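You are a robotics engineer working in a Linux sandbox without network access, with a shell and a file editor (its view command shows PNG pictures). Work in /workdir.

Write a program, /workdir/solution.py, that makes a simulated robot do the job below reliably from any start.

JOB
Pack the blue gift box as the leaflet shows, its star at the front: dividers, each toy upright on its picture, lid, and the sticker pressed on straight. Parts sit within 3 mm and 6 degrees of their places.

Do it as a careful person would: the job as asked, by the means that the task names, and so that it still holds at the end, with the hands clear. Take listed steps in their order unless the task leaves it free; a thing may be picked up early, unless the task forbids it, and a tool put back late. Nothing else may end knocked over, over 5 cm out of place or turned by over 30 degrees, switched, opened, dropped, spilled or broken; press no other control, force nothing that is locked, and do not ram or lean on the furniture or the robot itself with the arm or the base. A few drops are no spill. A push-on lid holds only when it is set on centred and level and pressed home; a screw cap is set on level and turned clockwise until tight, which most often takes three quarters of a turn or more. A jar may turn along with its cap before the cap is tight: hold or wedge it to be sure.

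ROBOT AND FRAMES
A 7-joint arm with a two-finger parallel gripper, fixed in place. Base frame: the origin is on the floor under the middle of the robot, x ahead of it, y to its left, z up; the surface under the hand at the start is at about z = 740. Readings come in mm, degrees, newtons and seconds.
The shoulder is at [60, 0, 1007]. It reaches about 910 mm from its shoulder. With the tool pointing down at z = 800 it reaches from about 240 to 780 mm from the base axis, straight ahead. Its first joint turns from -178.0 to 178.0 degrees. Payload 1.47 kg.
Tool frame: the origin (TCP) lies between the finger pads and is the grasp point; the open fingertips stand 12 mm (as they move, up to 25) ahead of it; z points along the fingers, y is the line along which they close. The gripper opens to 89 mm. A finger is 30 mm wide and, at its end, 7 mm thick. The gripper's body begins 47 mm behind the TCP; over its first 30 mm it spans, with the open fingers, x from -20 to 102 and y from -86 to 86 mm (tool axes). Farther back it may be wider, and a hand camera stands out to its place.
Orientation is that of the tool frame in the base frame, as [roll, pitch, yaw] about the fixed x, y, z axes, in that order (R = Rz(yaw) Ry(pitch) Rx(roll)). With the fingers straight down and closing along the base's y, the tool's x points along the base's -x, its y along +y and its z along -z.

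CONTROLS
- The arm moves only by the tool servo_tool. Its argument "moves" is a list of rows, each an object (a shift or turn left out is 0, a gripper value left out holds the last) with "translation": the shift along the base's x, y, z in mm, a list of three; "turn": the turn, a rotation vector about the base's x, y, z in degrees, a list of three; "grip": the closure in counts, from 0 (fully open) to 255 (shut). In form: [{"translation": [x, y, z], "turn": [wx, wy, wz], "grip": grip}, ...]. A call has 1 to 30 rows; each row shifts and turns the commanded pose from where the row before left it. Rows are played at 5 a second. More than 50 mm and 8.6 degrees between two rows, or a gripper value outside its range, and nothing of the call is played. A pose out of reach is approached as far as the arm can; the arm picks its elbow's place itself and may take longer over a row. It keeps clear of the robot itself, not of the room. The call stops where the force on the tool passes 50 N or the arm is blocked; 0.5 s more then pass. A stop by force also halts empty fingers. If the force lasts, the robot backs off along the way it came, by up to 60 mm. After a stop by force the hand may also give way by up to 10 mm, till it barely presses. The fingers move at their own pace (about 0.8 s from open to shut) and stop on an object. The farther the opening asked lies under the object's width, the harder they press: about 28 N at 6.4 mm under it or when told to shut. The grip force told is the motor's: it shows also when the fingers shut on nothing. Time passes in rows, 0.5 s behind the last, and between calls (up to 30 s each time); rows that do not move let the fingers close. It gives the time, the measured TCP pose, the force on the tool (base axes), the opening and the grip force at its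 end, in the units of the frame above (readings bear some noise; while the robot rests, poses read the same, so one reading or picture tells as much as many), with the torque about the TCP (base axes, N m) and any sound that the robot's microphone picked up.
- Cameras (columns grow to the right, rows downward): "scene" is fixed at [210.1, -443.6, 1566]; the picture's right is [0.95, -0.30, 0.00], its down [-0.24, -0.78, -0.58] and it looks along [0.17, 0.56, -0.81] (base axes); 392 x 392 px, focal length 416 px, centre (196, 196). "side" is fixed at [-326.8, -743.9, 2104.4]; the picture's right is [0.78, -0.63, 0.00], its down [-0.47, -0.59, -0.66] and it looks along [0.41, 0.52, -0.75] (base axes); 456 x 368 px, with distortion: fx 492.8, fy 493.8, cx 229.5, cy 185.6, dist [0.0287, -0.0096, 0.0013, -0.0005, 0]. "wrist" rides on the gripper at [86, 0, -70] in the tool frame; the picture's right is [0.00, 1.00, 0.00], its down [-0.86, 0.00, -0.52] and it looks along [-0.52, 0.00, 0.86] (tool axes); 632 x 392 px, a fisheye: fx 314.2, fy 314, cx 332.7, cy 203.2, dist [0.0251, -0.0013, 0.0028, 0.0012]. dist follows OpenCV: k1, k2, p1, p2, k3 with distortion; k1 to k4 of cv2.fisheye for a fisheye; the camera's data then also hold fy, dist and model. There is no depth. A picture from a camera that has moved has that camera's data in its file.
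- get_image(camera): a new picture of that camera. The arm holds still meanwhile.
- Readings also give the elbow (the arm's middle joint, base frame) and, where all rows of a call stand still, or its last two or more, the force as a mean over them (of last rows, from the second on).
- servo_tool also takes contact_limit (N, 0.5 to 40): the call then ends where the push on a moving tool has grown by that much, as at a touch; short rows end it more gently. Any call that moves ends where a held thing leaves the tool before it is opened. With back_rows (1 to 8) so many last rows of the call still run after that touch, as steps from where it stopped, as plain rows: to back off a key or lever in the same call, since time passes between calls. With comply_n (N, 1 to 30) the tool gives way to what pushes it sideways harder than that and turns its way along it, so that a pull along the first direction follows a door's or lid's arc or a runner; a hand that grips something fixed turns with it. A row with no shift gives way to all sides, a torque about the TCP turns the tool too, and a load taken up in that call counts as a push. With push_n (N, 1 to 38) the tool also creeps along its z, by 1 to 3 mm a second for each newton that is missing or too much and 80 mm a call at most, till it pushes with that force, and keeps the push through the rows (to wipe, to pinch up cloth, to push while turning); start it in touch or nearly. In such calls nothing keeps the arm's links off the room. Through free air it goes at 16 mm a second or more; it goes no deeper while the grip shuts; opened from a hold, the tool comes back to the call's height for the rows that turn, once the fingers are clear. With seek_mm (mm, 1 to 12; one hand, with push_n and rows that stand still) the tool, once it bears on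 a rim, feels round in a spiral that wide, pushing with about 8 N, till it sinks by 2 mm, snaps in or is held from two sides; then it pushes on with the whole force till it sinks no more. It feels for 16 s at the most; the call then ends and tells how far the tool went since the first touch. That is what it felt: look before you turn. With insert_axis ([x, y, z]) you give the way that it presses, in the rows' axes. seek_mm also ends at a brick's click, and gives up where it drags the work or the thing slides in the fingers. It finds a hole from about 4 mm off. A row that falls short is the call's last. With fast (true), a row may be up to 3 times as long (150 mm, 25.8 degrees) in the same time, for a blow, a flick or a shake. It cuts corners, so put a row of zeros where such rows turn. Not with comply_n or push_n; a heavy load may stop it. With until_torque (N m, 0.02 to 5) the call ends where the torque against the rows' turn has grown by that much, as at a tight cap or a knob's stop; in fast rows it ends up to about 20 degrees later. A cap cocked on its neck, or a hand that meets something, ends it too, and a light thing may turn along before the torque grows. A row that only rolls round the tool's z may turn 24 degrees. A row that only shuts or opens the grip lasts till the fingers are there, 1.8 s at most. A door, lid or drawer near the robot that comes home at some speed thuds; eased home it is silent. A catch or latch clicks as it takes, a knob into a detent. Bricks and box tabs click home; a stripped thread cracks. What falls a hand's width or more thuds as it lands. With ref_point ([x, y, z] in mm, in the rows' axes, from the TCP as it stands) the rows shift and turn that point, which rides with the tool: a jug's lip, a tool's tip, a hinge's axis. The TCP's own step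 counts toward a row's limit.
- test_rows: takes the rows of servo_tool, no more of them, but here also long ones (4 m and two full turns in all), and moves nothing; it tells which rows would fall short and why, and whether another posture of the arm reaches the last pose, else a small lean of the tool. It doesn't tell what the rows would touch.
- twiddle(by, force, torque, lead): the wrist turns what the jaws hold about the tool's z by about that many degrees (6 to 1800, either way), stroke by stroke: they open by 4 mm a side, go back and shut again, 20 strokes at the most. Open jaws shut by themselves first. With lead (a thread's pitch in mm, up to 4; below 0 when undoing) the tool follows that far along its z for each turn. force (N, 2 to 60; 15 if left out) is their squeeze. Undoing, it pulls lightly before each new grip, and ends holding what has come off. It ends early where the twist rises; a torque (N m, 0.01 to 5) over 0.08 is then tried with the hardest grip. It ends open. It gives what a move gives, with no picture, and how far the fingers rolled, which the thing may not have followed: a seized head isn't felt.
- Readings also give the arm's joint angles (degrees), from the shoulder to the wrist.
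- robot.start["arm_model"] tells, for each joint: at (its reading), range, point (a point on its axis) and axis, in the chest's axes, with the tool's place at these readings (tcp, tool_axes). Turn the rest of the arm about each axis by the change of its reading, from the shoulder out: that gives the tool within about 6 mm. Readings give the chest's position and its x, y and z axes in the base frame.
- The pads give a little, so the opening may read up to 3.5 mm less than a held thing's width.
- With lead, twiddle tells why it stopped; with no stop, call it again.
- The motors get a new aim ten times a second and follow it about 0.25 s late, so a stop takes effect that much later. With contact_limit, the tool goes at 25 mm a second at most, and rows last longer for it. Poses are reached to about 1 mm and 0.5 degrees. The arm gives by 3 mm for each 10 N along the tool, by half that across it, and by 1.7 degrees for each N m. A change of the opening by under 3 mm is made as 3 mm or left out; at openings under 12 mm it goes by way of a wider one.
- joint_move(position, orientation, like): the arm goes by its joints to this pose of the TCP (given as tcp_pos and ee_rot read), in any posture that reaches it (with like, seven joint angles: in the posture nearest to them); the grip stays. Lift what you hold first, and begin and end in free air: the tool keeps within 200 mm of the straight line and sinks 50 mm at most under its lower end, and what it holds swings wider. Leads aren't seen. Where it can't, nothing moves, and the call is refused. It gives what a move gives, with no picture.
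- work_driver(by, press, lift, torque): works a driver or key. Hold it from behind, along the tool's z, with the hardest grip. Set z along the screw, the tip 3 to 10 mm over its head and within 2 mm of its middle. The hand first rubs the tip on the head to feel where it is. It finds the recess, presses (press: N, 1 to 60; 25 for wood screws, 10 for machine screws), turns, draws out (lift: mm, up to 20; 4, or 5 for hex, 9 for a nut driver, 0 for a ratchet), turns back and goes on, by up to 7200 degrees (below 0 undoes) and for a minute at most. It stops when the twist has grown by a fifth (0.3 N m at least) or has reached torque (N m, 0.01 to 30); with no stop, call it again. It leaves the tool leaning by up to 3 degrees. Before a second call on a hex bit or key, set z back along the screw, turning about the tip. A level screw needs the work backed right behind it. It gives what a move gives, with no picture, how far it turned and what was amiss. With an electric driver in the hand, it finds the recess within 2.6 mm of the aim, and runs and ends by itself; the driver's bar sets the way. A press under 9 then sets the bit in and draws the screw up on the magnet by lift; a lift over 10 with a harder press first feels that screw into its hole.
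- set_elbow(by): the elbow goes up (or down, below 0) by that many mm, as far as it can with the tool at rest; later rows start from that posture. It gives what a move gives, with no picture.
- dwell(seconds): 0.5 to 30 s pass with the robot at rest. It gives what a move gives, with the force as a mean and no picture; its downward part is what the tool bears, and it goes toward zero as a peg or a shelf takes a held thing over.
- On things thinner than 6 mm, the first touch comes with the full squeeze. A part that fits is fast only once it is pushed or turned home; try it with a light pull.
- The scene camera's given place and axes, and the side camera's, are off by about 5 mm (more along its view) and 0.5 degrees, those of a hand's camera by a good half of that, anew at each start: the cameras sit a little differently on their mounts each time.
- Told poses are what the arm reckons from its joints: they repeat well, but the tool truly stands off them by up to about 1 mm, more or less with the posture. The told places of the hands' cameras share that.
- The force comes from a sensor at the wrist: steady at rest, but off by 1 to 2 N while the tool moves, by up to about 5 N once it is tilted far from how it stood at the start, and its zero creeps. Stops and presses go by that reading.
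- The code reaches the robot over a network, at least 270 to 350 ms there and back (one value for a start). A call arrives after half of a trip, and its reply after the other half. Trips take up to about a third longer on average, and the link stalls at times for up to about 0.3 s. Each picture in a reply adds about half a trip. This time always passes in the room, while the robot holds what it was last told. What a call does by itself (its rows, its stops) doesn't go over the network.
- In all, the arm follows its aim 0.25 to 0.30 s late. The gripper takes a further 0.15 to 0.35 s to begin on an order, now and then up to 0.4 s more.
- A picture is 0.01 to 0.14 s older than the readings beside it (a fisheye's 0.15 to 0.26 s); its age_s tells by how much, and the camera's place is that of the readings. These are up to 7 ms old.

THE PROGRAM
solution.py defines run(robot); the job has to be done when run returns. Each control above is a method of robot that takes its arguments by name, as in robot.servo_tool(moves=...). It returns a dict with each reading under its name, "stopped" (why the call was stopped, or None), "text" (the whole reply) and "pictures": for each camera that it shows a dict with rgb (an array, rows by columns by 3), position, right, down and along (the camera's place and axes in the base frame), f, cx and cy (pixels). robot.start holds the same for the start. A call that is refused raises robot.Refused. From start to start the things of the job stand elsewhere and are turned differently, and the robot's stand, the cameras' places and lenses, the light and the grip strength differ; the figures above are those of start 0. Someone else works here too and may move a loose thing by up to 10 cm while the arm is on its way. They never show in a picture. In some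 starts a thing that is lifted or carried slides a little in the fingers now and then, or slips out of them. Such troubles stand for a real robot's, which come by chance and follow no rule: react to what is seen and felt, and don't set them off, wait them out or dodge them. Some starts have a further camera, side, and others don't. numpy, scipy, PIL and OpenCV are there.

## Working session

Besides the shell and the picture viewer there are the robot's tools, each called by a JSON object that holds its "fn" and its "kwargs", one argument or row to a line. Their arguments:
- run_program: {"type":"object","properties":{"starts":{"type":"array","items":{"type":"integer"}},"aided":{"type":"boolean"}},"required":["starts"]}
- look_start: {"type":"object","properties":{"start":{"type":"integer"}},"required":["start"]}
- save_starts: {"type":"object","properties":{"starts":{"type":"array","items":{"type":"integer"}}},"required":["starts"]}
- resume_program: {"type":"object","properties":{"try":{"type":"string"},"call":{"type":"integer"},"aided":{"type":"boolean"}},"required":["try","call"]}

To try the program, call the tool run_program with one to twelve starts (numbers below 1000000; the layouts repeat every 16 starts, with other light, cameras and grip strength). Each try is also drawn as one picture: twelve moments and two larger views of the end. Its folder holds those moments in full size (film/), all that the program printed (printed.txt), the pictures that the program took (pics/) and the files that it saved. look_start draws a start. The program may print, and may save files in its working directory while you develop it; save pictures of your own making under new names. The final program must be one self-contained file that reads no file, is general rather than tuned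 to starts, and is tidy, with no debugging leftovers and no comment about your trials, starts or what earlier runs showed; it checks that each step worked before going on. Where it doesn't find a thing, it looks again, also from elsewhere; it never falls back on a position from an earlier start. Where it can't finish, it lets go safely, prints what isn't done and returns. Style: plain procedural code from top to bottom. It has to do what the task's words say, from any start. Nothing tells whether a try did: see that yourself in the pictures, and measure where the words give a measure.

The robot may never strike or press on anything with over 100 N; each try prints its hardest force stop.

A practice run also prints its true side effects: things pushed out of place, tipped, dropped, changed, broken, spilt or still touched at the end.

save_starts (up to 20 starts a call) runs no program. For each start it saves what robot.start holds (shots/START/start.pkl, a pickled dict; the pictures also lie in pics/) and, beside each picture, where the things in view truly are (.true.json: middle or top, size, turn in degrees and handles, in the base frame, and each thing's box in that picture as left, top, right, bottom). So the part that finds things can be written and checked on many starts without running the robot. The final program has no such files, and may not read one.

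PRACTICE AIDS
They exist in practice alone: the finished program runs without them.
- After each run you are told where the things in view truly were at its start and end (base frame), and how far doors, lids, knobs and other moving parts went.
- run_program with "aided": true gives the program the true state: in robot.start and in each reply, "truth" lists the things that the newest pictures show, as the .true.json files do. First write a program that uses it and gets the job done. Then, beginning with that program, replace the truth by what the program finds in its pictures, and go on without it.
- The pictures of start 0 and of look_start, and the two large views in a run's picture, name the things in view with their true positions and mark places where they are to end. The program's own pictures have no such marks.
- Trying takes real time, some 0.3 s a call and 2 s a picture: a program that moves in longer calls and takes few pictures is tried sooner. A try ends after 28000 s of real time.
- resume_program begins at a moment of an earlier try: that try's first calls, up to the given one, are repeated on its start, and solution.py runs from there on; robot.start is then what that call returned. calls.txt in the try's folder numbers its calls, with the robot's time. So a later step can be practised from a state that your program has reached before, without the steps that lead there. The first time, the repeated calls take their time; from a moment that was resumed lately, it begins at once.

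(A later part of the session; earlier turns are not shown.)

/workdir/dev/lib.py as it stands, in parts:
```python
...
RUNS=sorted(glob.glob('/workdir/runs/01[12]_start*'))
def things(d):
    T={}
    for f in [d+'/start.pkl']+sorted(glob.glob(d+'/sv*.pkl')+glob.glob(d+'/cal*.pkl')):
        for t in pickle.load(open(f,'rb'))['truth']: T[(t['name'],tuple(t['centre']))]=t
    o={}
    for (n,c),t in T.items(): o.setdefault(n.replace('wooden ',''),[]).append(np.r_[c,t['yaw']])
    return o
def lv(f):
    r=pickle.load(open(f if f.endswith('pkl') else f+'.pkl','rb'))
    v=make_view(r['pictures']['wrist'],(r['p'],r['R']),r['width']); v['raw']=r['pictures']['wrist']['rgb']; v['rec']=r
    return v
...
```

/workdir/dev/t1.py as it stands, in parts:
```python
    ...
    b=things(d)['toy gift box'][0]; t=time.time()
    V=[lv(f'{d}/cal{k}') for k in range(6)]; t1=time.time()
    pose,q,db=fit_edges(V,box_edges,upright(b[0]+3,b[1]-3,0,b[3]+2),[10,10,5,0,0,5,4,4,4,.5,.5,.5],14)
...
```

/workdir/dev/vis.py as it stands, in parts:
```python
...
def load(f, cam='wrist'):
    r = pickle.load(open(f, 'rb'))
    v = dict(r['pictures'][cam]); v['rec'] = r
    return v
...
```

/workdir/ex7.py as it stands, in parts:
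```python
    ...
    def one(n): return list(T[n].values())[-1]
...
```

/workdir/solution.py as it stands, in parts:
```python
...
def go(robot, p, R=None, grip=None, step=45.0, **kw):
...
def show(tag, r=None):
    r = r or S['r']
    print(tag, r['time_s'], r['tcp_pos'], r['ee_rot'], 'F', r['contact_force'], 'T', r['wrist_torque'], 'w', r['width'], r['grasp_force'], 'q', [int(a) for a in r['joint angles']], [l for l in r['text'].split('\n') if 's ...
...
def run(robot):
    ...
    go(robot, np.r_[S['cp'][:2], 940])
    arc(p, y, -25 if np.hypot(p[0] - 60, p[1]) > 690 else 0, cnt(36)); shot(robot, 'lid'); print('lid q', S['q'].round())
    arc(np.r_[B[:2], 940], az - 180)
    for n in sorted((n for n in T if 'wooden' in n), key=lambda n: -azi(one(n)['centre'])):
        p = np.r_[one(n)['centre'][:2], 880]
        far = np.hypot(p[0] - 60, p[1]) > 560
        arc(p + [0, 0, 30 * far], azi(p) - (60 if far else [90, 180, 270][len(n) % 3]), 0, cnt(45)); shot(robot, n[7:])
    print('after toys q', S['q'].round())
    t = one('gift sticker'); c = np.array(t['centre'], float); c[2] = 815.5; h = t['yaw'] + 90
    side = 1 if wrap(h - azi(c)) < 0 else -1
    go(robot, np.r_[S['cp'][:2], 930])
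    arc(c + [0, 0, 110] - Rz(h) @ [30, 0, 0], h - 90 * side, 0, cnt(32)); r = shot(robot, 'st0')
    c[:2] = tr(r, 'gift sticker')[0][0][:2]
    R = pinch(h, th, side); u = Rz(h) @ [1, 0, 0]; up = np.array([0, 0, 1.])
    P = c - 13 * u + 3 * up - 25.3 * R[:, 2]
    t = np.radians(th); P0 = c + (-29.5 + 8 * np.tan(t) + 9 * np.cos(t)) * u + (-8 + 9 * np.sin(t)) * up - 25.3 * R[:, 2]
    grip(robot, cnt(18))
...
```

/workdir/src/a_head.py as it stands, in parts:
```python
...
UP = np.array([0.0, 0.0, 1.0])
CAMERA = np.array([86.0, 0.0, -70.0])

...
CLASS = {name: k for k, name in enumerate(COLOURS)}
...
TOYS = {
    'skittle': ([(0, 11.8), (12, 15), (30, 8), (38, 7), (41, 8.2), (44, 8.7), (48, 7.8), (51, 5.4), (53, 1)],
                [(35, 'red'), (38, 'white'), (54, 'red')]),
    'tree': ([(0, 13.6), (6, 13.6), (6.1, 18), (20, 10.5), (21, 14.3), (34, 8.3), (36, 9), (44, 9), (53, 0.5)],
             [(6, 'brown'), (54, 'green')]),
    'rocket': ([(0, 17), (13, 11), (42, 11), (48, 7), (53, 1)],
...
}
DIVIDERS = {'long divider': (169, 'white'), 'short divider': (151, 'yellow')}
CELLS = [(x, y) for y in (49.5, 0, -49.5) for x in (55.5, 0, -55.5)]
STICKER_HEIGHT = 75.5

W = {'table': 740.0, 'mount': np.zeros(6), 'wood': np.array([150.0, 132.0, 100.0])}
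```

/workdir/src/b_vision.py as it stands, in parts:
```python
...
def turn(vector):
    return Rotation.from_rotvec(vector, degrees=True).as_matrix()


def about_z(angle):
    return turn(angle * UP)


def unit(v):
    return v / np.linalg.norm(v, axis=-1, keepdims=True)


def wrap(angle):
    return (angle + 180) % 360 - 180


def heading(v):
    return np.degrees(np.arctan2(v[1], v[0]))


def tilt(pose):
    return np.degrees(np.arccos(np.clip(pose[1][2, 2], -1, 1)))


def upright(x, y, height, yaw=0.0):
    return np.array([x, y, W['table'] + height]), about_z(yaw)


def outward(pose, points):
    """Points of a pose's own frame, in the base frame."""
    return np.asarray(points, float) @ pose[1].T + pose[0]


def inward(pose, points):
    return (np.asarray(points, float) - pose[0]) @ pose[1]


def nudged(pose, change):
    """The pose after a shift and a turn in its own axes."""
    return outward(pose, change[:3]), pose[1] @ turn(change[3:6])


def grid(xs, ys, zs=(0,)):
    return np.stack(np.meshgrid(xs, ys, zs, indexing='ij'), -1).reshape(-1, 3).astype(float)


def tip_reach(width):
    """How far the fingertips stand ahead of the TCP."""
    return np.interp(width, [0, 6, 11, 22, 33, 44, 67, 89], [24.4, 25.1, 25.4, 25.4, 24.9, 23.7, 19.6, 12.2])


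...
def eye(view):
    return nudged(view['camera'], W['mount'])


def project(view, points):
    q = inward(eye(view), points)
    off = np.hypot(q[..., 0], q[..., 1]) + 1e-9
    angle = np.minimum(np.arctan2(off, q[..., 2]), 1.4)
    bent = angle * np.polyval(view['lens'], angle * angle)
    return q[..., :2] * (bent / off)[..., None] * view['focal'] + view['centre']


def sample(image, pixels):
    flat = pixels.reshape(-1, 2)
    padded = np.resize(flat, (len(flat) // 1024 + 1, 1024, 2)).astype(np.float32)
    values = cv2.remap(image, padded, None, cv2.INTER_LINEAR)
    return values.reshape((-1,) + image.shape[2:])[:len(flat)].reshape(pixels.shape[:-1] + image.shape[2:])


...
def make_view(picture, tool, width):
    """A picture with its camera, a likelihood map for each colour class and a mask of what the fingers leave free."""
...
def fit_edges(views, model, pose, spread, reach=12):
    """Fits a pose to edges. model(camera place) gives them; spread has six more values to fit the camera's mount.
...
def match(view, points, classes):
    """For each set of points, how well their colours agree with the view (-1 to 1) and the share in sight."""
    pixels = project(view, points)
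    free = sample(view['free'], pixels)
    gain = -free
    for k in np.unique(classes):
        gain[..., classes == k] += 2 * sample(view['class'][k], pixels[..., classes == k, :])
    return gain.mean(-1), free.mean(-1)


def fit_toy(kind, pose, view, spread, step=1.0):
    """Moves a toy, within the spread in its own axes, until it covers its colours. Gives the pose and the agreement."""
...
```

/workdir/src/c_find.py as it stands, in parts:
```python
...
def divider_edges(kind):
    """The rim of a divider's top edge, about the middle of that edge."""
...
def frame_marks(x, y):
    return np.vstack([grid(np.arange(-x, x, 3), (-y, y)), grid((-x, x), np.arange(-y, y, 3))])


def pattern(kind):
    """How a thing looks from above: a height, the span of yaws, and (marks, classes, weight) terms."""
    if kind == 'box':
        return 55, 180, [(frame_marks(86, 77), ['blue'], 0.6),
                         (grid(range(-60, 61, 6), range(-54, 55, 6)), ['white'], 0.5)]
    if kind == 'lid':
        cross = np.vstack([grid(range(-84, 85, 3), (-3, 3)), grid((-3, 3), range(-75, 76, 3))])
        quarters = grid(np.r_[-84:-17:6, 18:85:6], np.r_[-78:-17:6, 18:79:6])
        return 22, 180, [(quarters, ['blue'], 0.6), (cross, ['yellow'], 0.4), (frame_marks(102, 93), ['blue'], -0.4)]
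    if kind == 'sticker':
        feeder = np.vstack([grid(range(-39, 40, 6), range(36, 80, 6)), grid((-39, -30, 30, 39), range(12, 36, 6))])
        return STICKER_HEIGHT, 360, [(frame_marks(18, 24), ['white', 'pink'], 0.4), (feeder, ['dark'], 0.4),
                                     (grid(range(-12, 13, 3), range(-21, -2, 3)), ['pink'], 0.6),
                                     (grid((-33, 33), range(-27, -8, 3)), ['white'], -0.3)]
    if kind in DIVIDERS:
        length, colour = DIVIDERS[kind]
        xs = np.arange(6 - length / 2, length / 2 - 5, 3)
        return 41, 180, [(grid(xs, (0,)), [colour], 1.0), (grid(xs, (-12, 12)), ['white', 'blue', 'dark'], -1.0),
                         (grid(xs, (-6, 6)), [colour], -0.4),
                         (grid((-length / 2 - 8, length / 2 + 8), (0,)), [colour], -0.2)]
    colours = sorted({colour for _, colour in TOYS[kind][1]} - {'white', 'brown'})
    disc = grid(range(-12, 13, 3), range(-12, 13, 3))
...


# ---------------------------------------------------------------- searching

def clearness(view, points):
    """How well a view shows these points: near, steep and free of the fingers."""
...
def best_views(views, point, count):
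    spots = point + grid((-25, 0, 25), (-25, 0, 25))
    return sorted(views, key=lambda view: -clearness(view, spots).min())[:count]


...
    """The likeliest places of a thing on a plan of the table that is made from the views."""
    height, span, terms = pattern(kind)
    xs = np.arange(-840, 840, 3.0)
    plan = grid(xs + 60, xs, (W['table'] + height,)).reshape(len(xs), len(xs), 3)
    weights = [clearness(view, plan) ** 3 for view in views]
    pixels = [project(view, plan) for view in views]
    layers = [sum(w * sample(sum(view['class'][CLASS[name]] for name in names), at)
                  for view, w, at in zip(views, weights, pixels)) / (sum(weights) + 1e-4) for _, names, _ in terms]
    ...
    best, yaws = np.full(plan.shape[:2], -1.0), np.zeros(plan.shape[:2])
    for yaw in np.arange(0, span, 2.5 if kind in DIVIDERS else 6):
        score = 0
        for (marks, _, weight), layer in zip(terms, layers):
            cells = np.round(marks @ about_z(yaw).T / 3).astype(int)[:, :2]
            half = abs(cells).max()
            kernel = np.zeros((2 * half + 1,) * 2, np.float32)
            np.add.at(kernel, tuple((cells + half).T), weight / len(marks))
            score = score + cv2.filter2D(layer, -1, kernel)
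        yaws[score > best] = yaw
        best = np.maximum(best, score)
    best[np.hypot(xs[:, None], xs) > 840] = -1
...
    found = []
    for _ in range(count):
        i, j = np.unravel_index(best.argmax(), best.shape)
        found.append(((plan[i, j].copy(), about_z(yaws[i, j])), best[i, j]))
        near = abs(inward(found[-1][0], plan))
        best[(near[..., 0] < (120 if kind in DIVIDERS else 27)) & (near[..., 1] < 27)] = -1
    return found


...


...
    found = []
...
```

```bash
cd /workdir/src; python3 - <<'E'
s=open('c_find.py').read()
a=s.index("    colours = sorted({colour"); b=s.index("\n\n# ---------------------------------------------------------------- searching")
s=s[:a]+"""    colours = sorted({colour for _, colour in TOYS[kind][1]} - {'white', 'brown'})
    disc = grid(range(-12, 13, 3), range(-12, 13, 3))
    ring = frame_marks(33, 33)
    return 25, 1, [(disc, colours, 1.0), (ring, colours, -1.5), (ring, ['wood'], 0.2)]
"""+s[b:]
s=s.replace("def scan(views, kind, count):","def scan(views, kind, count, taken=()):")
s=s.replace("""    best[np.hypot(xs[:, None], xs) > 840] = -1
""","""    best[np.hypot(xs[:, None], xs) > 840] = -1
    for pose, half in taken:
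        best[(abs(inward(pose, plan)[..., :2]) < half).all(-1)] = -1
""")
s+='''

def refit(views, kind, pose, spread, reach=12):
    """The pose of a thing after fitting it to the views, or None where they don't show it there."""
    if kind in TOYS:
        pose, agreement = fit_toy(kind, pose, views[0], spread)
        return pose if agreement > 0.15 else None
    model = {'box': box_edges, 'lid': lid_edges, 'sticker': sticker_edges}.get(kind) or divider_edges(kind)
    pose, agreement, doubt = fit_edges(views, model, pose, spread, reach)
    return pose if agreement > 0.5 else None


def seek(views, kind, taken=()):
    """Where the views show a thing on the table, the likeliest place first."""
    found = []
    for pose, score in scan(views, kind, 10 if kind in TOYS else 3, taken):
        near = best_views(views, pose[0], 2)
        if kind in TOYS:
            fits = [fit_toy(kind, pose, view, (15, 15, 0, 0, 0, 0), 1.5) for view in near]
            pose, score = max(fits, key=lambda fit: fit[1])
            score += 0.4
        elif kind in ('box', 'lid') and score > 0.45:
            base = outward(pose, (0, 0, W['table'] - pose[0][2]))
            fits = [fit_edges(near, box_edges if kind == 'box' else lid_edges, (base, pose[1] @ about_z(yaw)),
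                              (15, 15, 2, 0, 0, 8), 14) for yaw in (0, 90)]
            pose, score, _ = max(fits, key=lambda fit: fit[1])
        if score > 0.45:
            found.append((pose, score))
    return sorted(found, key=lambda one: -one[1])
'''
open('c_find.py','w').write(s)
E
cd ../dev; cat > t3.py <<'E'
from lib import *
C=pickle.load(open('cal.pkl','rb'))
for d in RUNS:
    W['mount']=C[d][0]; W['table']=C[d][1][0][2]; T=things(d); t=time.time()
    V=[lv(f'{d}/sv{k}') for k in range(6)]; o=[]; taken=[]
    for k,n in [('box','toy gift box'),('lid','ribboned lid'),('short divider',)*2]+[(n,n) for n in TOYS]:
        F=seek(V,k,taken); s=k[:3]+':'
        if k in('box','lid'): taken.append((F[0][0],(92,83)))
        for p,q in F:
            e=min(T[n],key=lambda a:np.hypot(*(p[0]-a[:3])[:2])); de=np.hypot(*(p[0]-e[:3])[:2])
            if de<20: s+=f'[{q*100:.0f} {de:.0f}'+(f' {wrap(2*(heading(p[1][:,0])-e[3]))/2:.0f}]' if k not in TOYS else ']')
            else:
                s+=f' {q*100:.0f}'
                if s.count('[')==len(T[n]): break
        o.append(s)
    print(d[-2:],round(time.time()-t),' '.join(o))
E
python3 t3.py
```

```text
17 17 box:[88 2 -0] lid:[90 3 -0][90 3 -0][90 3 -0] sho:[76 7 0][75 4 0] 67 ski:[122 1] tre:[136 2] roc:[104 3] 53 bel:[126 3] 86 lig: 53 53[52 2] 51 toa:[109 2] dru:[79 3] cup:[115 2] tow:[113 2]
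19 17 box:[91 2 -0] lid:[92 2 -0] sho:[69 2 2][65 12 -1] 57 ski:[125 1] tre:[136 2] roc:[102 3] 55 bel:[128 0] 86 lig:[52 2] toa:[124 1] dru:[77 1] cup:[117 1] tow:[111 2][105 3][58 5]
22 16 box:[74 2 1][74 2 1] lid:[85 3 1] sho:[77 10 1][70 6 1] 63 ski:[123 1] tre:[137 2][137 2][128 1] roc: 56 53[47 2] bel:[125 3] 85 lig: 59 52 toa:[101 0] dru:[69 4] cup:[87 2] tow:[117 3]
21 16 box:[84 1 0] lid:[89 2 -0] sho:[72 1 -0][71 4 -0] 60 ski:[119 1] tre:[136 1] roc:[98 1] 54 bel: 129 128 126[122 0] 86 lig: 83 58 54[54 1] toa:[102 1] dru:[68 0] 48 cup:[117 1] tow:[110 2][106 4]
23 16 box:[79 1 -0][79 1 -0] lid:[93 2 0][86 1 0] sho:[77 1 1][72 3 1] 60 ski:[120 2] tre:[137 1][137 1] roc: 53 49 48 48 bel:[124 2] 99 lig:[65 1] 65 toa:[108 1] dru:[71 2] cup:[111 1] tow:[111 1]
24 16 box:[94 2 -0] lid:[75 3 -1] sho:[71 2 -0][66 1 2] 59 ski:[118 2] tre:[137 2] roc: 56 53 52 49 46 bel:[127 1] 98 lig:[55 3] 53 toa:[109 1] dru:[81 2] 47 cup:[117 1] tow:[113 1][109 2]
25 16 box:[93 0 -0][93 0 -0] lid:[89 2 -0][89 2 -0][89 2 -0] sho:[75 2 1][75 1 1] 54 ski:[125 1] tre:[137 1] roc: 54 50 50 bel:[126 1] 86 lig:[64 3] 54 toa:[123 1] dru:[77 2] cup:[110 2] tow:[119 2][107 4]
31 16 box:[83 1 -0] lid:[84 0 -0][84 0 -0][81 0 -0] sho:[77 1 0][76 2 0] 67 ski:[123 1] tre:[137 1] roc:[97 1] 50 bel:[125 2] 93 lig: 74 65[55 1] 52 toa:[106 2] dru:[81 1] cup:[108 1] tow:[116 1][115 2]
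33 16 box:[86 0 -1] lid:[88 1 -1][88 1 -1][88 1 -1] sho:[77 3 0][75 1 0] 57 ski:[123 1] tre:[136 2] roc:[99 1] 53 bel:[124 2] 85 lig: 54 52 toa:[106 1] dru:[72 1] cup:[113 1] tow:[113 1]
```

```bash
cd /workdir/src; python3 - <<'E'
s=open('c_find.py').read()
a=s.index("    colours = sorted({colour"); b=s.index("\n\n# ---------------------------------------------------------------- searching")
s=s[:a]+"""    colours = sorted({colour for _, colour in TOYS[kind][1]})
    disc, ring = grid(range(-15, 16, 3), range(-15, 16, 3)), frame_marks(33, 33)
    terms = [(disc, [colour], 8.0) for colour in colours if colour not in ('white', 'brown')]
    return 25, 1, terms + [(disc, colours, 0.6), (ring, colours, -0.6), (ring, ['wood'], 0.3)]
"""+s[b:]
s=s.replace("""            score = score + cv2.filter2D(layer, -1, kernel)
""","""            score = score + np.minimum(cv2.filter2D(layer, -1, kernel), 1 if weight <= 1 else 0.6 / (len(terms) - 3))
""")
s=s.replace("""            pose, score = max(fits, key=lambda fit: fit[1])
            score += 0.4
""","""            pose, agreement = max(fits, key=lambda fit: fit[1])
            score = (score + agreement) / 2
""").replace("10 if kind in TOYS else 3","6 if kind in TOYS else 3").replace("        if score > 0.45:\n            found","        if score > 0.3:\n            found")
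open('c_find.py','w').write(s)
s=open('b_vision.py').read()
s=s.replace("    return gain.mean(-1), free.mean(-1)","""    weight = np.where(classes == CLASS['white'], 0.4, 1.0)
    return gain @ weight / weight.sum(), free.mean(-1)""")
open('b_vision.py','w').write(s)
E
cd ../dev; sed -i "s/,('short divider',)\*2\]/]/" t3.py; python3 t3.py
```

```text
17 11 box:[88 2 -0] lid:[90 3 -0][90 3 -0][90 3 -0] ski:[106 1][85 2][84 1] 42 tre:[117 2][92 2][92 2][91 2][90 2] roc:[86 3] 40 bel:[110 3] 70 lig:[66 4] toa:[102 3][80 3][79 3][76 3][66 3] 36 dru:[83 3][62 3][61 2][60 3] cup:[107 2] tow:[104 2][75 1] 41 41 41 38
19 10 box:[91 2 -0] lid:[92 2 -0] 41 ski:[103 1] 45 tre:[117 2][92 2][91 2][91 2][89 2] roc:[92 3] 38 bel:[112 0] 80 lig:[70 3] 41 toa:[108 1][86 1][82 1][81 1][81 1] dru:[81 2][56 2] 43 cup:[107 1] 38 tow:[107 2][83 3][80 2][74 3] 40 39
22 10 box:[74 2 1][74 2 1] lid:[85 3 1] 42 ski:[107 1][87 2][82 1] 34 tre:[118 2][95 2][93 2][91 2][90 2] roc:[66 2] 40 bel:[112 3] 99 lig:[58 2] 52 toa:[102 0][78 0][78 0][76 1][73 0] dru:[75 2][54 2][54 2] 43 cup:[95 2] 40 tow:[110 3][85 3][84 3][81 3] 37 36
21 11 box:[84 1 0] lid:[89 2 -0] 44 ski:[107 1][85 1][84 1][83 1] 45 tre:[118 1][93 1][91 1][89 1][88 1] roc:[84 1] 41 bel:[108 0] 100 lig:[65 1] 48 toa:[101 1][78 1][78 1][78 1][73 1] dru:[73 1][54 1] 36 30 cup:[108 1] 42 tow:[104 2][82 3][79 3][78 3][78 3] 43
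23 10 box:[79 1 -0][79 1 -0] lid:[93 2 0][86 1 0] 42 ski:[105 2][86 2] 48 32 tre:[119 1][96 1][93 1][91 1][89 1] roc:[87 1] 39 bel:[110 2] 71 lig:[73 1][54 1] 31 toa:[103 0][80 0][79 1][79 0][73 0] 31 dru:[77 2][57 1][53 0] 32 cup:[106 1] tow:[100 1][82 1] 41 41 40 39
24 10 box:[94 2 -0] lid:[75 3 -1] 44 ski:[107 2][84 2][83 2] 49 tre:[119 2][94 2][93 2][91 2][89 2] roc:[83 2] 43 bel:[112 1] 79 lig:[68 3] 47 toa:[103 1][80 1][79 1][77 1][72 1] 32 dru:[84 2][63 2][62 2][61 2] cup:[108 1] 42 tow:[107 1][87 1][83 2][81 1] 42 42
25 10 box:[93 0 -0][93 0 -0] lid:[89 2 -0][89 2 -0][89 2 -0] ski:[109 1][87 1] 56 48 tre:[118 1][94 3][93 1][93 3][90 1] roc:[89 1][65 1] 42 41 38 36 bel:[111 1] 72 lig:[74 3] 50 toa:[109 1][86 1][85 1][82 1][81 1] 34 dru:[79 2] 44 cup:[107 2] 48 tow:[111 2][85 2][78 4] 43 35 31
31 10 box:[83 1 -0][36 8 89] lid:[84 0 -0][84 0 -0][81 0 -0] ski:[106 1][87 0][86 1] 46 tre:[119 1][93 1][93 1][92 1][90 1] roc:[86 1] 37 bel:[111 2] 73 lig:[66 0] toa:[102 2][80 2][77 2][77 2][75 2] 40 dru:[81 1][61 1][58 1] cup:[105 1] tow:[110 1][86 2][69 5][66 5] 43
33 10 box:[86 0 -1] lid:[88 1 -1][88 1 -1][88 1 -1] ski:[106 1][85 1][85 1][84 1] 38 tre:[117 2][91 2][91 2][91 2][89 2] roc:[82 1] 40 bel:[109 2] 72 lig:[62 2] toa:[100 1][79 1][79 1][67 1] 35 dru:[78 1][57 1][56 1][56 1] cup:[106 1] tow:[104 1][72 1] 41 41 40
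```

```bash
cd /workdir/src; python3 - <<'E'
s=open('c_find.py').read()
s=s.replace("(ring, ['wood'], 0.3)]","(ring, ['wood'], 0.6)]").replace("score = (score + agreement) / 2","score = (score + agreement) / 2 - 0.13")
s+='''

def read_floor(views, box):
    """The box's pose with its star at the front, and the cell whose picture shows each toy."""
    floor_view = best_views(views, box[0], 1)[0]
    readings = []
    for yaw in (0, 180):
        pose = box[0], box[1] @ about_z(yaw)
        scores = []
        for outline, bands in TOYS.values():
            spots = grid(range(-18, 19), range(1, 53))
            spots = spots[abs(spots[:, 0]) < np.interp(spots[:, 1], *np.array(outline).T, right=0)]
            band = np.searchsorted([top for top, _ in bands], spots[:, 1])
            marks = np.array([(spots - [0, 26.5, 0]) * 0.735 + [x, y, 4] for x, y in CELLS])
            classes = np.array([CLASS[colour] for _, colour in bands])[band]
            scores.append(match(floor_view, outward(pose, marks), classes)[0])
        _, cells = linear_sum_assignment(scores, maximize=True)
        star = outward(pose, grid(range(-4, 5, 2), (-79,), range(24, 43, 2)))
        shown = [sample(view['class'][CLASS['yellow']], project(view, star)).mean()
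                 for view in views if inward(pose, eye(view)[0])[1] < -160]
        readings.append((np.array(scores)[range(9), cells].mean() + max(shown, default=0), pose, cells))
    _, pose, cells = max(readings, key=lambda reading: reading[0])
    return pose, {kind: CELLS[cell] for cell, kind in sorted(zip(cells, TOYS))}
'''
open('c_find.py','w').write(s)
s=open('b_vision.py').read()
s=s.replace('''def nudged(pose, change):''','''def compose(pose, local):
    return outward(pose, local[0]), pose[1] @ local[1]


def inverse(pose):
    return -pose[0] @ pose[1], pose[1].T


def raised(pose, height):
    return pose[0] + height * UP, pose[1]


def apart(a, b):
    """The distance and the angle between two poses."""
    return np.linalg.norm(a[0] - b[0]), np.degrees(Rotation.from_matrix(a[1] @ b[1].T).magnitude())


def nudged(pose, change):''')
open('b_vision.py','w').write(s)
s=open('a_head.py').read()
s=s.replace("CAMERA = np.array([86.0, 0.0, -70.0])","SHOULDER = np.array([60.0, 0.0, 1007.0])\nCAMERA = np.array([86.0, 0.0, -70.0])")
s=s.replace("STICKER_HEIGHT = 75.5","""# How far above a toy's foot the fingertips take it.
GRIP_HEIGHT = {'drum': 41.0, 'tower': 40.0, 'toadstool': 38.0}
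STICKER_HEIGHT = 75.5""")
s=s.replace("""W = {'table': 740.0, 'mount': np.zeros(6), 'wood': np.array([150.0, 132.0, 100.0])}""","""# Spreads of a fit (shift and turn in the thing's own axes) for a thing that stands on something level.
STANDING = (15, 15, 0, 0, 0, 8)

W = {'table': 740.0, 'mount': np.zeros(6), 'wood': np.array([150.0, 132.0, 100.0]), 'seen': {}}
ARM = {}


class Trouble(Exception):
    \"\"\"A step did not work out.\"\"\"""")
open('a_head.py','w').write(s)
E
cat > d_move.py <<'E'


# ---------------------------------------------------------------- moving

def pointing(yaw, pitch=0.0):
    """Tool axes with the fingers down and the camera looking toward yaw; pitch raises its gaze."""
    return about_z(yaw) @ turn([0, -pitch, 0]) @ np.diag([-1.0, 1.0, -1.0])


def bearing(place):
    return heading(place - SHOULDER)


def polar(angle, radius, height):
    return np.append(SHOULDER[:2], W['table'] + height) + about_z(angle)[:, 0] * radius


def roll(pose):
    """About what the last joint reads at a tool pose."""
    return wrap(bearing(pose[0]) - heading(pose[1][:, 1]) - 90)


def easy_yaw(place, yaw):
    """Of yaw and its opposite, the one that keeps the last joint nearer its middle."""
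    return yaw + 180 * (abs(roll((place, pointing(yaw)))) > 90)


def stretch(pose):
    """How far the wrist is from the shoulder at a tool pose."""
    along = pose[1][:, 2]
    flange = pose[0] - 247 * along - SHOULDER
    return np.linalg.norm(flange - 76 * unit(flange - along * (flange @ along)))


def reachable(pose):
    """The pose, drawn in toward the robot as far as the arm needs."""
    while stretch(pose) > 638:
        pose = pose[0] - 3 * about_z(bearing(pose[0]))[:, 0], pose[1]
    return pose


def note(reply):
    ARM['pose'] = np.array(reply['tcp_pos'], float), Rotation.from_euler('xyz', reply['ee_rot'], True).as_matrix()
    ARM['width'] = reply['width']
    return reply


def move(robot, pose, step=45.0, **limits):
    """Goes straight to a pose. True where nothing stopped the tool."""
    shift = pose[0] - ARM['pose'][0]
    spin = Rotation.from_matrix(pose[1] @ ARM['pose'][1].T).as_rotvec(degrees=True)
    count = int(max(np.linalg.norm(shift) / step, np.linalg.norm(spin) / 8)) + 1
    row = {'translation': (shift / count).tolist(), 'turn': (spin / count).tolist()}
    for left in range(count, 0, -30):
        if note(robot.servo_tool(moves=[row] * min(left, 30), **limits))['stopped']:
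            return False
    return True


def lift(robot, height, step=45.0, **limits):
    return move(robot, raised(ARM['pose'], height), step, **limits)


def settle(robot, pose, within=0.5):
    """Goes to a pose and trims until the readings agree with it."""
    for _ in range(4):
        if not move(robot, pose, 10, contact_limit=8):
            return False
        distance, angle = apart(ARM['pose'], pose)
        if distance < within and angle < 0.4:
            break
    return distance < 3 and angle < 2


def grip(robot, opening):
    counts = np.interp(opening, [0, 6.1, 10.7, 22.1, 32.8, 44.1, 66.8, 88.8], [255, 240, 224, 192, 160, 128, 64, 0])
    note(robot.servo_tool(moves=[{'grip': round(float(counts))}]))


def swing(robot, pose):
    """Goes by the joints, on an arc about the robot, and ends with the elbow up."""
    start = ARM['pose']
    sweep = bearing(pose[0]) - bearing(start[0])
    legs = int(abs(sweep) / 75) + 1
    for leg in range(1, legs + 1):
        back = sweep * (leg / legs - 1)
        radius = np.hypot(*(pose[0] - SHOULDER)[:2]) if leg == legs else 430
        stop = polar(bearing(pose[0]) + back, radius, pose[0][2] - W['table']), about_z(back) @ pose[1]
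        like = [bearing(stop[0]), 10, 0, 115, 0, 60, roll(stop)]
        angles = Rotation.from_matrix(stop[1]).as_euler('xyz', degrees=True)
        try:
            reply = note(robot.joint_move(position=stop[0].tolist(), orientation=angles.tolist(),
                                          like=[float(angle) for angle in like]))
            if reply['stopped']:
                return False
        except robot.Refused:
            if not move(robot, stop):
                return False
    return True


def travel(robot, pose):
    """Goes to a pose above the things on the table. True where it got there."""
    distance, angle = apart(ARM['pose'], pose)
    if distance > 90 or angle > 30:
        level = W['table'] + 190
        if ARM['pose'][0][2] < level - 15 and not move(robot, reachable(raised(ARM['pose'], level - ARM['pose'][0][2]))):
            return False
        if not swing(robot, reachable(raised(pose, max(level - pose[0][2], 0)))):
            return False
    return apart(ARM['pose'], pose)[0] < 3 and angle > 30 or move(robot, reachable(pose))


def look(robot):
    return make_view(robot.get_image(camera='wrist')['pictures']['wrist'], ARM['pose'], ARM['width'])


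def look_from(robot, pose):
    travel(robot, pose)
    return look(robot)
E
cat > e_steps.py <<'E'


# ---------------------------------------------------------------- finding things

def survey(robot, radius, side):
    """Pictures all round the front of the robot, looking along the arc to one side."""
    grip(robot, 89)
    angles = sorted(range(-40, 111, 30), reverse=bool(bearing(ARM['pose'][0]) > 35))
    return [look_from(robot, (polar(angle, radius, 315), pointing(angle + 90 * side, -10))) for angle in angles]


def overhead(place, height, offset, pitch=-30):
    """A tool pose that has the camera at a height above a place; offset is its yaw against the bearing."""
    axes = pointing(bearing(place) + offset, pitch)
    gaze = axes @ [-0.517, 0, 0.856]
    return np.append(place[:2], W['table'] + 30) + gaze * (height - 30) / gaze[2] - axes @ CAMERA, axes


def footprints(kind):
    """The ground that the large things cover, where kind is not to be sought."""
    halves = {'box': (88, 79), 'lid': (92, 83), 'sticker': (20, 20)}
    return [(pose, halves[name]) for name, pose in W['seen'].items() if name in halves and name != kind]


def guesses(robot, kind):
    """Places to try for a thing: where it was last seen, then what more and more pictures show."""
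    def likely(views):
        return [pose for pose, _ in seek(views, kind, footprints(kind))]

    last = W['seen'].get(kind)
    yield from [last] if last else likely(W['survey'])[:2 if kind in DIVIDERS else 1]
    grip(robot, 89)
    near = last[0] if last else ARM['pose'][0]
    yield from likely([look_from(robot, overhead(near, 330, offset, -25)) for offset in (100, -100)])[:1]
    for radius, side in ((430, -1), (560, 1)):
        W['survey'] = survey(robot, radius, side)
        yield from likely(W['survey'])[:2]


def locate(robot, kind, stand, opening):
    """Finds a thing and ends with the hand at stand(pose) above it. Gives its pose as it is seen from there."""
    for pose in guesses(robot, kind):
        grip(robot, opening)
        for _ in range(3):
            guess = pose
            view = look_from(robot, stand(guess))
            pose = refit([view], kind, guess, STANDING, 16)
            if pose is None:
                break
            if apart(pose, guess)[0] < 10 and (kind in TOYS or apart(pose, guess)[1] < 4):
                return pose
    raise Trouble(f'the {kind} was not found')


def study_box(robot):
    """Measures the box from all sides, and with it the camera's mount and the table's height."""
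    for box in guesses(robot, 'box'):
        views = [look_from(robot, overhead(box[0], *stand)) for stand in
                 ((260, -60, 0), (230, -90, -30), (260, -180, 0), (340, -180, 0), (330, -270, -30), (260, -300, 0))]
        mount = W['mount']
        box, agreement, _ = fit_edges(views, box_edges, box, (15, 15, 5, 0, 0, 5, 4, 4, 4, 0.5, 0.5, 0.5), 16)
        if agreement > 0.75:
            W['table'] = box[0][2]
            W['seen']['box'], W['cells'] = read_floor(views + W['survey'], box)
            return
        W['mount'] = mount
    raise Trouble('the box was not found')


def box_stand(box):
    return overhead(box[0], 250, -180, 0)


def find_box_again(robot):
    """Finds the box after it has moved. It keeps the front that is nearest to the last one."""
    last = W['seen']['box']
    box = locate(robot, 'box', box_stand, 89)
    W['seen']['box'] = box[0], box[1] @ about_z(180 * (box[1][:, 0] @ last[1][:, 0] < 0))


# ---------------------------------------------------------------- taking and placing

def take(robot, kind, pose, grasp, narrowest):
    """Grips a thing from above and lifts it. Gives its pose in the tool's frame, or None where it isn't held."""
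    widest = ARM['width'] - 4
    move(robot, raised(grasp, 28))
    if move(robot, grasp, 6, contact_limit=8):
        grip(robot, 0)
        held = compose(inverse(ARM['pose']), pose)
        if narrowest < ARM['width'] < widest:
            W['source'] = ARM['pose']
            lift(robot, 30, 8)
            move(robot, reachable(raised(ARM['pose'], 45)), 20)
            if ARM['width'] > narrowest:
                return held[0] * [1, 0, 1], held[1]
        grip(robot, widest + 4)
    move(robot, reachable(raised(grasp, 75)))
    return None


def held_pose(view, kind, held):
    """The pose in the tool's frame of the thing in the fingers, or None where the view doesn't show it."""
    spread = {'lid': (6, 2, 6, 4, 4, 3)}.get(kind, (6, 1, 0, 0, 0, 1) if kind in DIVIDERS else (5, 1, 5, 0, 12, 0))
    pose = refit([view], kind, compose(view['tool'], held), spread, 24)
    return pose and compose(inverse(view['tool']), pose)


def put_back(robot):
    """Sets what is in the fingers down where it was taken."""
    if W.get('source') and ARM['width'] > 1:
        travel(robot, raised(W['source'], 75))
        move(robot, raised(W['source'], 28))
        move(robot, raised(W['source'], -3), 4, contact_limit=5)
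    let_go(robot, 10)


def let_go(robot, wider):
    grip(robot, ARM['width'] + wider)
    W['source'] = None
    lift(robot, 28, 10)
    move(robot, reachable(raised(ARM['pose'], 50)))


def lower_into_box(robot, kind, held, place, hover, mouth):
    """Carries the held thing to its place in the box's frame and lowers it until it bears. True where it is down.

    hover and mouth are the heights above the place at which it is looked at and at which it is lined up.
    """
    def goal():
        return compose(compose(W['seen']['box'], place), inverse(held))

    for miss in ((0, 0), (0, 0), (1, 0.6), (-1, -0.6), (1, -0.6), (-1, 0.6)):
        before = goal()
        view = look_from(robot, raised(before, hover))
        if ARM['width'] < 1:
            return False
        held = held_pose(view, kind, held) or held
        if kind != 'lid':
            box = refit([view], 'box', W['seen']['box'], STANDING, 16)
            if box is None:
                return False
            W['seen']['box'] = box
        if apart(goal(), before)[0] > 12:
            continue
        aim = goal()[0] + compose(W['seen']['box'], place)[1] @ [*miss, 0], goal()[1]
        move(robot, raised(aim, mouth + 8))
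        if settle(robot, raised(aim, mouth), 0.4 if kind == 'lid' else 0.7):
            if mouth < 30 or lift(robot, 8 - mouth, 4, contact_limit=5):
                lift(robot, aim[0][2] - 5 - ARM['pose'][0][2], 1.5, contact_limit=5)
            if ARM['pose'][0][2] < aim[0][2] + (7 if kind != 'lid' else 12):
                return ARM['width'] > 1
        lift(robot, aim[0][2] + mouth + 8 - ARM['pose'][0][2], 10)
    return False


def press(robot, place, yaw, force):
    """Presses on a place with the shut fingertips. Gives how far above it they stopped."""
    pose = place + tip_reach(0) * UP, pointing(yaw)
    move(robot, raised(pose, 6))
    move(robot, raised(pose, -3 - force * 0.35), 1.5, contact_limit=force)
    height = ARM['pose'][0][2] - pose[0][2]
    lift(robot, 10)
    return height


# ---------------------------------------------------------------- dividers

def divider_grasp(pose):
    return pose[0] + 11 * UP, pointing(easy_yaw(pose[0], heading(pose[1][:, 0])))


def fit_divider(robot, kind, x, y, yaw):
    for _ in range(4):
        pose = locate(robot, kind, lambda guess: raised(divider_grasp(guess), 90), 20)
        grasp = divider_grasp(pose)
        held = take(robot, kind, (pose[0], about_z(heading(-grasp[1][:, 0]))), grasp, 1.5)
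        if held is None:
            continue
        box = W['seen']['box']
        front = heading(box[1][:, 0])
        place = np.array([x, y, 40.0]), about_z(easy_yaw(outward(box, (x, y, 0)), front + yaw) - front)
        if not lower_into_box(robot, kind, held, place, 92, 62):
            put_back(robot)
            find_box_again(robot)
            continue
        let_go(robot, 10)
        return
    raise Trouble(f'a {kind} would not go in')


# ---------------------------------------------------------------- toys

def grip_radius(kind):
    outline = np.array(TOYS[kind][0])
    return np.interp(np.arange(GRIP_HEIGHT.get(kind, 37.5), 52), *outline.T, right=0).max()


def obstacles(kind):
    """Points on the outlines of what stands as high as the fingers go."""
    shapes = {'box': frame_marks(88, 79), 'lid': frame_marks(45, 10),
              'sticker': np.vstack([frame_marks(26, 32), frame_marks(58, 55) + [0, 51, 0]])}
    circle = np.array([about_z(angle)[:, 0] * 17 for angle in range(0, 360, 20)])
    return np.vstack([outward(pose, shapes.get(name, circle)) for name, pose in W['seen'].items() if name != kind])


def toy_grasp(kind, pose, opening):
    """The grasp from above that keeps the fingers clear of the neighbours and the arm within its reach."""
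    around = obstacles(kind) - pose[0]
    tips = pose[0] + (GRIP_HEIGHT.get(kind, 37.5) - 26) * UP
    options = []
    for offset in range(45, 316, 15):
        yaw = bearing(tips) + offset
        local = abs(around @ about_z(yaw))[:, :2]
        for pitch in (0, -7, 7, -14, 14, -21, 21, -28):
            axes = pointing(yaw, pitch)
            grasp = tips - tip_reach(2 * grip_radius(kind)) * axes[:, 2], axes
            room = np.linalg.norm(np.maximum(local - [15 + abs(pitch) / 2, opening / 2 + 12], 0), axis=1).min()
            strain = max(205 - stretch(grasp), stretch(raised(grasp, 30)) - 638, 0)
            outreach = max(np.hypot(*(grasp[0] + axes @ CAMERA - SHOULDER)[:2]) - 620, 0)
            options.append((max(12 - room, 0) ** 2 + 3 * strain + abs(pitch) + abs(offset - 180) / 30 + outreach / 12,
                            grasp))
    return min(options, key=lambda option: option[0])[1]


def pack_toy(robot, kind):
    x, y = W['cells'][kind]
    opening = 2 * grip_radius(kind) + 14
    for _ in range(4):
        pose = locate(robot, kind, lambda guess: raised(toy_grasp(kind, guess, opening), 78), opening)
        W['seen'][kind] = pose
        grasp = toy_grasp(kind, pose, opening)
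        if apart(grasp, ARM['pose'])[1] < 25:
            grasp = compose((pose[0], ARM['pose'][1]), compose(inverse((pose[0], grasp[1])), grasp))
        held = take(robot, kind, (pose[0], about_z(heading(grasp[1][:, 1]) - 90)), grasp, 6)
        if held is None:
            continue
        box = W['seen']['box']
        front = heading(box[1][:, 0])
        across = 0 if 76 - abs(y) > 85 - abs(x) else 90
        place = np.array([x, y, 30.0]), about_z(easy_yaw(outward(box, (x, y, 0)), front + across) - front)
        if not lower_into_box(robot, kind, held, place, 85, 42):
            put_back(robot)
            find_box_again(robot)
            continue
        let_go(robot, 6)
        del W['seen'][kind]
        view = look(robot)
        return
    raise Trouble(f'the {kind} would not go in')


# ---------------------------------------------------------------- lid

def lid_grasp(pose):
    """The grasp across the bow's knot, leaning as far as the arm's reach needs."""
    yaw = easy_yaw(pose[0], heading(pose[1][:, 0]))
    for pitch in range(0, -36, -5):
        axes = pointing(yaw, pitch)
        grasp = outward(pose, (0, 0, 25.5 + 15 * np.sin(np.radians(-pitch)))) - tip_reach(19) * axes[:, 2], axes
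        if stretch(raised(grasp, 30)) < 638:
            break
    return grasp


def close_lid(robot):
    for _ in range(3):
        find_box_again(robot)
        pose = locate(robot, 'lid', lambda guess: raised(lid_grasp(guess), 110), 36)
        W['seen']['lid'] = pose
        grasp = lid_grasp(pose)
        held = take(robot, 'lid', (pose[0], about_z(heading(grasp[1][:, 1]) - 90)), grasp, 12)
        if held is None:
            continue
        box = W['seen']['box']
        front = heading(box[1][:, 0])
        place = 43 * UP, about_z(easy_yaw(box[0], front) - front)
        if not lower_into_box(robot, 'lid', held, place, 60, 23):
            put_back(robot)
            continue
        let_go(robot, 16)
        grip(robot, 0)
        print('press', press(robot, outward(box, (0, 0, 83)), easy_yaw(box[0], front), 15))
        lift(robot, 80)
        look(robot)
        return
    raise Trouble('the lid would not go on')


def run(robot):
    note(robot.start)
    W['survey'] = survey(robot, 430, -1)
    study_box(robot)
    for kind in ['lid', 'sticker', *TOYS]:
        for pose, _ in seek(W['survey'], kind, footprints(kind))[:1]:
            W['seen'][kind] = pose
    for kind, x, y, yaw in (('long divider', 0, 24.75, 0), ('long divider', 0, -24.75, 0),
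                            ('short divider', 27.75, 0, 90), ('short divider', -27.75, 0, 90)):
        fit_divider(robot, kind, x, y, yaw)
    for kind in W['cells']:
        pack_toy(robot, kind)
    close_lid(robot)
E
cat > ../dev/dbg.py <<'E'


# ======== practice wrapper
import pickle, sys, time
np.set_printoptions(precision=1, suppress=True, linewidth=200)
_LOG = open('log.txt', 'w'); _N = {'pic': 0, 'call': 0, 'truth': [], 'last': None}
def _log(*a): print(*a, file=_LOG, flush=True)
def _p(pose): return None if pose is None else f"{pose[0]} {Rotation.from_matrix(pose[1]).as_euler('xyz', degrees=True)}"
def _chain():
    f = sys._getframe(2); o = []
    while f and f.f_code.co_name not in ('run', '_run'):
        if f.f_code.co_name[0] not in '<_': o.append(f.f_code.co_name)
        f = f.f_back
    return '<'.join(o[:3])
class _Spy:
    def __init__(s, r): s.r = r; s.start = r.start; s.Refused = r.Refused
    def __getattr__(s, n):
        def call(**k):
            _N['call'] += 1
            try: r = getattr(s.r, n)(**k)
            except s.r.Refused as e:
                _N['call'] -= 1; _log('  REFUSED', n, str(e)[:160], k if n == 'joint_move' else ''); raise
            if n == 'get_image':
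                name = f"p{_N['pic']:03d}"; _N['pic'] += 1; _N['truth'] = r.get('truth', [])
                pickle.dump(dict(r, p=ARM['pose'][0], R=ARM['pose'][1], width=ARM['width'], W={k: v for k, v in W.items() if k != 'survey'}, call=_N['call']), open(name + '.pkl', 'wb'))
                _log(f"#{_N['call']} {name}", _chain())
            else:
                snd = [l for l in r['text'].split('\n') if 'sound' in l or 'heard' in l]
                _log(f" #{_N['call']} {r['time_s']:.0f}s", _chain(), r['tcp_pos'], 'F', r['contact_force'], 'w', r['width'], 'q', [int(a) for a in r['joint angles']], *(['STOP', r['stopped'][:110]] if r['stopped'] else []), *snd)
                if snd or (r['stopped'] and 'contact_limit' not in k): print('!', _N['call'], _chain(), (r['stopped'] or '')[:80], *snd)
            return r
        return call
def _wrap(name, fmt):
    f = globals()[name]
    def g(*a, **k):
        r = f(*a, **k); _log('   ', name, fmt(r, *a)); return r
    globals()[name] = g
def _tr(kind, pose):
    t = [t for t in _N['truth'] if kind in t['name']]
    if not t or pose is None: return ''
    t = min(t, key=lambda t: np.linalg.norm(t['centre'] - pose[0])); return f"TRUE {t['centre']} {t['yaw']} tilt {t['tilt']}"
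_wrap('refit', lambda r, v, kind, pose, *a: f"{kind} {_p(r)} d {None if r is None else inward(pose, r[0])} q {_N.get('q', 0):.2f} {_tr(kind, r or pose)}")
_wrap('held_pose', lambda r, v, kind, held: f"{kind} {_p(held)} -> {_p(r)}")
_wrap('seek', lambda r, v, kind, *a: f"{kind} {[(p[0][:2].round().tolist(), round(float(q), 2)) for p, q in r[:3]]}")
_wrap('study_box', lambda r, *a: f"{W['mount']} {_p(W['seen']['box'])} {W['cells']}")
for _n in ('fit_edges', 'fit_toy'):
    def _g(*a, _f=globals()[_n], **k):
        r = _f(*a, **k); _N['q'] = r[1]; return r
    globals()[_n] = _g
_run = run
def run(robot):
    t = time.process_time()
    try: _run(_Spy(robot))
    finally: print('cpu', round(time.process_time() - t), 'pics', _N['pic'])
E
cat > ../mk.sh <<'E'
#!/bin/bash
cd /workdir; cat src/a_head.py src/b_vision.py src/c_find.py src/d_move.py src/e_steps.py $( [ -f src/f_main.py ] && echo src/f_main.py ) "$@" > solution.py; python3 -m py_compile solution.py; wc -l solution.py
E
chmod +x ../mk.sh; ../mk.sh dev/dbg.py
cd ../dev; cat > t4.py <<'E'
from lib import *
C=pickle.load(open('cal.pkl','rb'))
src=open('../src/c_find.py').read().replace("    _, pose, cells = max(readings","    print([round(float(r[0]),2) for r in readings],end=' ')\n    _, pose, cells = max(readings"); exec(src)
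for d in RUNS:
    W['mount']=C[d][0]; W['table']=C[d][1][0][2]
    V=[lv(f'{d}/sv{k}') for k in range(6)]+[lv(f'{d}/cal{k}') for k in range(6)]
    p,c=read_floor(V,C[d][1]); print(list(c))
    o=[]
    for k in range(4):
        v=lv(f'{d}/div{k}'); kind=['long divider','short divider'][k//2]; t=min([t for t in v['rec']['truth'] if t['name']==kind],key=lambda t:np.linalg.norm(t['centre']-v['tool'][0]))
        g=upright(t['centre'][0]+4,t['centre'][1]+5,41,t['yaw']+2); p,q,db=fit_edges([v],divider_edges(kind),g,STANDING,16)
        o.append(f"{((p[0]-t['centre'])@p[1])[:2].round(1)} {q:.2f}")
    v=lv(f'{d}/st0'); t=things(d)['gift sticker'][0]; p,q,db=fit_edges([v],sticker_edges,upright(t[0]+2,t[1]+2,75.5,t[3]+4),STANDING,16)
    o.append(f"st {((p[0]-t[:3])@p[1])[:2].round(1)} {heading(p[1][:,0])-t[3]:.1f} {q:.2f}")
    v=lv(f'{d}/lid'); t=things(d)['ribboned lid'][0]; p,q,db=fit_edges([v],lid_edges,upright(t[0]+2,t[1]+2,0,t[3]+2),(15,15,5,3,3,8),16)
    o.append(f"lid {(p[0]-[t[0],t[1],W['table']]).round(1)} {tilt(p):.1f} {q:.2f}")
    print('   ',*o)
E
python3 t4.py
```

```text
968 solution.py
[0.77, -0.05] ['rocket', 'tree', 'skittle', 'toadstool', 'lighthouse', 'bell', 'tower', 'cupcake', 'drum']
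    [-1.2 -1. ] 0.95 [-1.5 -0.2] 0.95 [-1.7 -0.9] 0.95 [-3.  -0.9] 0.95 st [ 0.4 -0.8] 0.0 1.00 lid [-0.9 -0.4  1.4] 0.1 0.98
[0.99, -0.04] ['rocket', 'tree', 'skittle', 'toadstool', 'lighthouse', 'bell', 'tower', 'cupcake', 'drum']
    [-0.5  0.6] 1.00 [-0.9  0.7] 1.00 [-0.9  0. ] 0.95 [-1.8  0. ] 1.00 st [0.3 0.6] -0.2 1.00 lid [ 0.1 -0.4 -0.5] 0.1 0.97
[0.81, -0.05] ['rocket', 'tree', 'skittle', 'toadstool', 'lighthouse', 'bell', 'tower', 'cupcake', 'drum']
    [-1.8 -0.7] 0.95 [-1.3 -0.2] 0.95 [-2.  -0.8] 0.95 [-2.2 -0.8] 0.95 st [-0.3 -0.9] 0.2 1.00 lid [-0.6  1.2  1.3] 0.1 0.97
[0.79, -0.06] ['rocket', 'tree', 'skittle', 'toadstool', 'lighthouse', 'bell', 'tower', 'cupcake', 'drum']
    [-1.4  0.1] 0.95 [-1.1 -1.3] 1.00 [-0.8 -0.6] 0.95 [-2.3 -0.1] 0.95 st [ 1.3 -0.3] 0.2 0.91 lid [ 0.5 -0.5  0.4] 0.3 0.97
[0.98, -0.05] ['rocket', 'tree', 'skittle', 'toadstool', 'lighthouse', 'bell', 'tower', 'cupcake', 'drum']
    [-3.1  0.1] 0.95 [-3.5  0.3] 0.95 [-3.6  0.2] 0.95 [-2.9  0.3] 0.95 st [-0.2  0.5] -0.4 1.00 lid [1.2 1.4 1.2] 0.3 0.97
[0.94, -0.04] ['rocket', 'tree', 'skittle', 'toadstool', 'lighthouse', 'bell', 'tower', 'cupcake', 'drum']
    [-1.7  0.7] 0.95 [-1.2  0.9] 1.00 [-1.8  1. ] 0.95 [-2.1  1.2] 0.95 st [ 0.9 -0.1] -0.4 1.00 lid [-0.2  0.1 -1. ] 0.2 0.98
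[0.84, -0.04] ['rocket', 'tree', 'skittle', 'toadstool', 'lighthouse', 'bell', 'tower', 'cupcake', 'drum']
    [-1.2  0.7] 0.94 [-2.   0.8] 0.95 [-3.8  0.7] 0.95 [-3.6  0.5] 0.95 st [-0.1  1.1] -0.4 1.00 lid [0.6 0.1 0.1] 0.4 0.98
[1.09, -0.05] ['rocket', 'tree', 'skittle', 'toadstool', 'lighthouse', 'bell', 'tower', 'cupcake', 'drum']
    [-2.1 -0.9] 0.95 [-2.  -0.1] 0.95 [-3.4 -0.9] 0.95 [-2.3 -0.6] 0.95 st [ 0.7 -0.3] -0.4 1.00 lid [-0.8 -0.2 -0.5] 0.2 0.98
[0.77, -0.05] ['rocket', 'tree', 'skittle', 'toadstool', 'lighthouse', 'bell', 'tower', 'cupcake', 'drum']
    [-1.7 -0.5] 0.95 [-1.8  0.4] 0.95 [-2. -0.] 0.95 [-1.8 -0.3] 0.96 st [-0.8  0. ] -0.2 0.90 lid [-0.3  0.9 -0.2] 0.3 0.98
```

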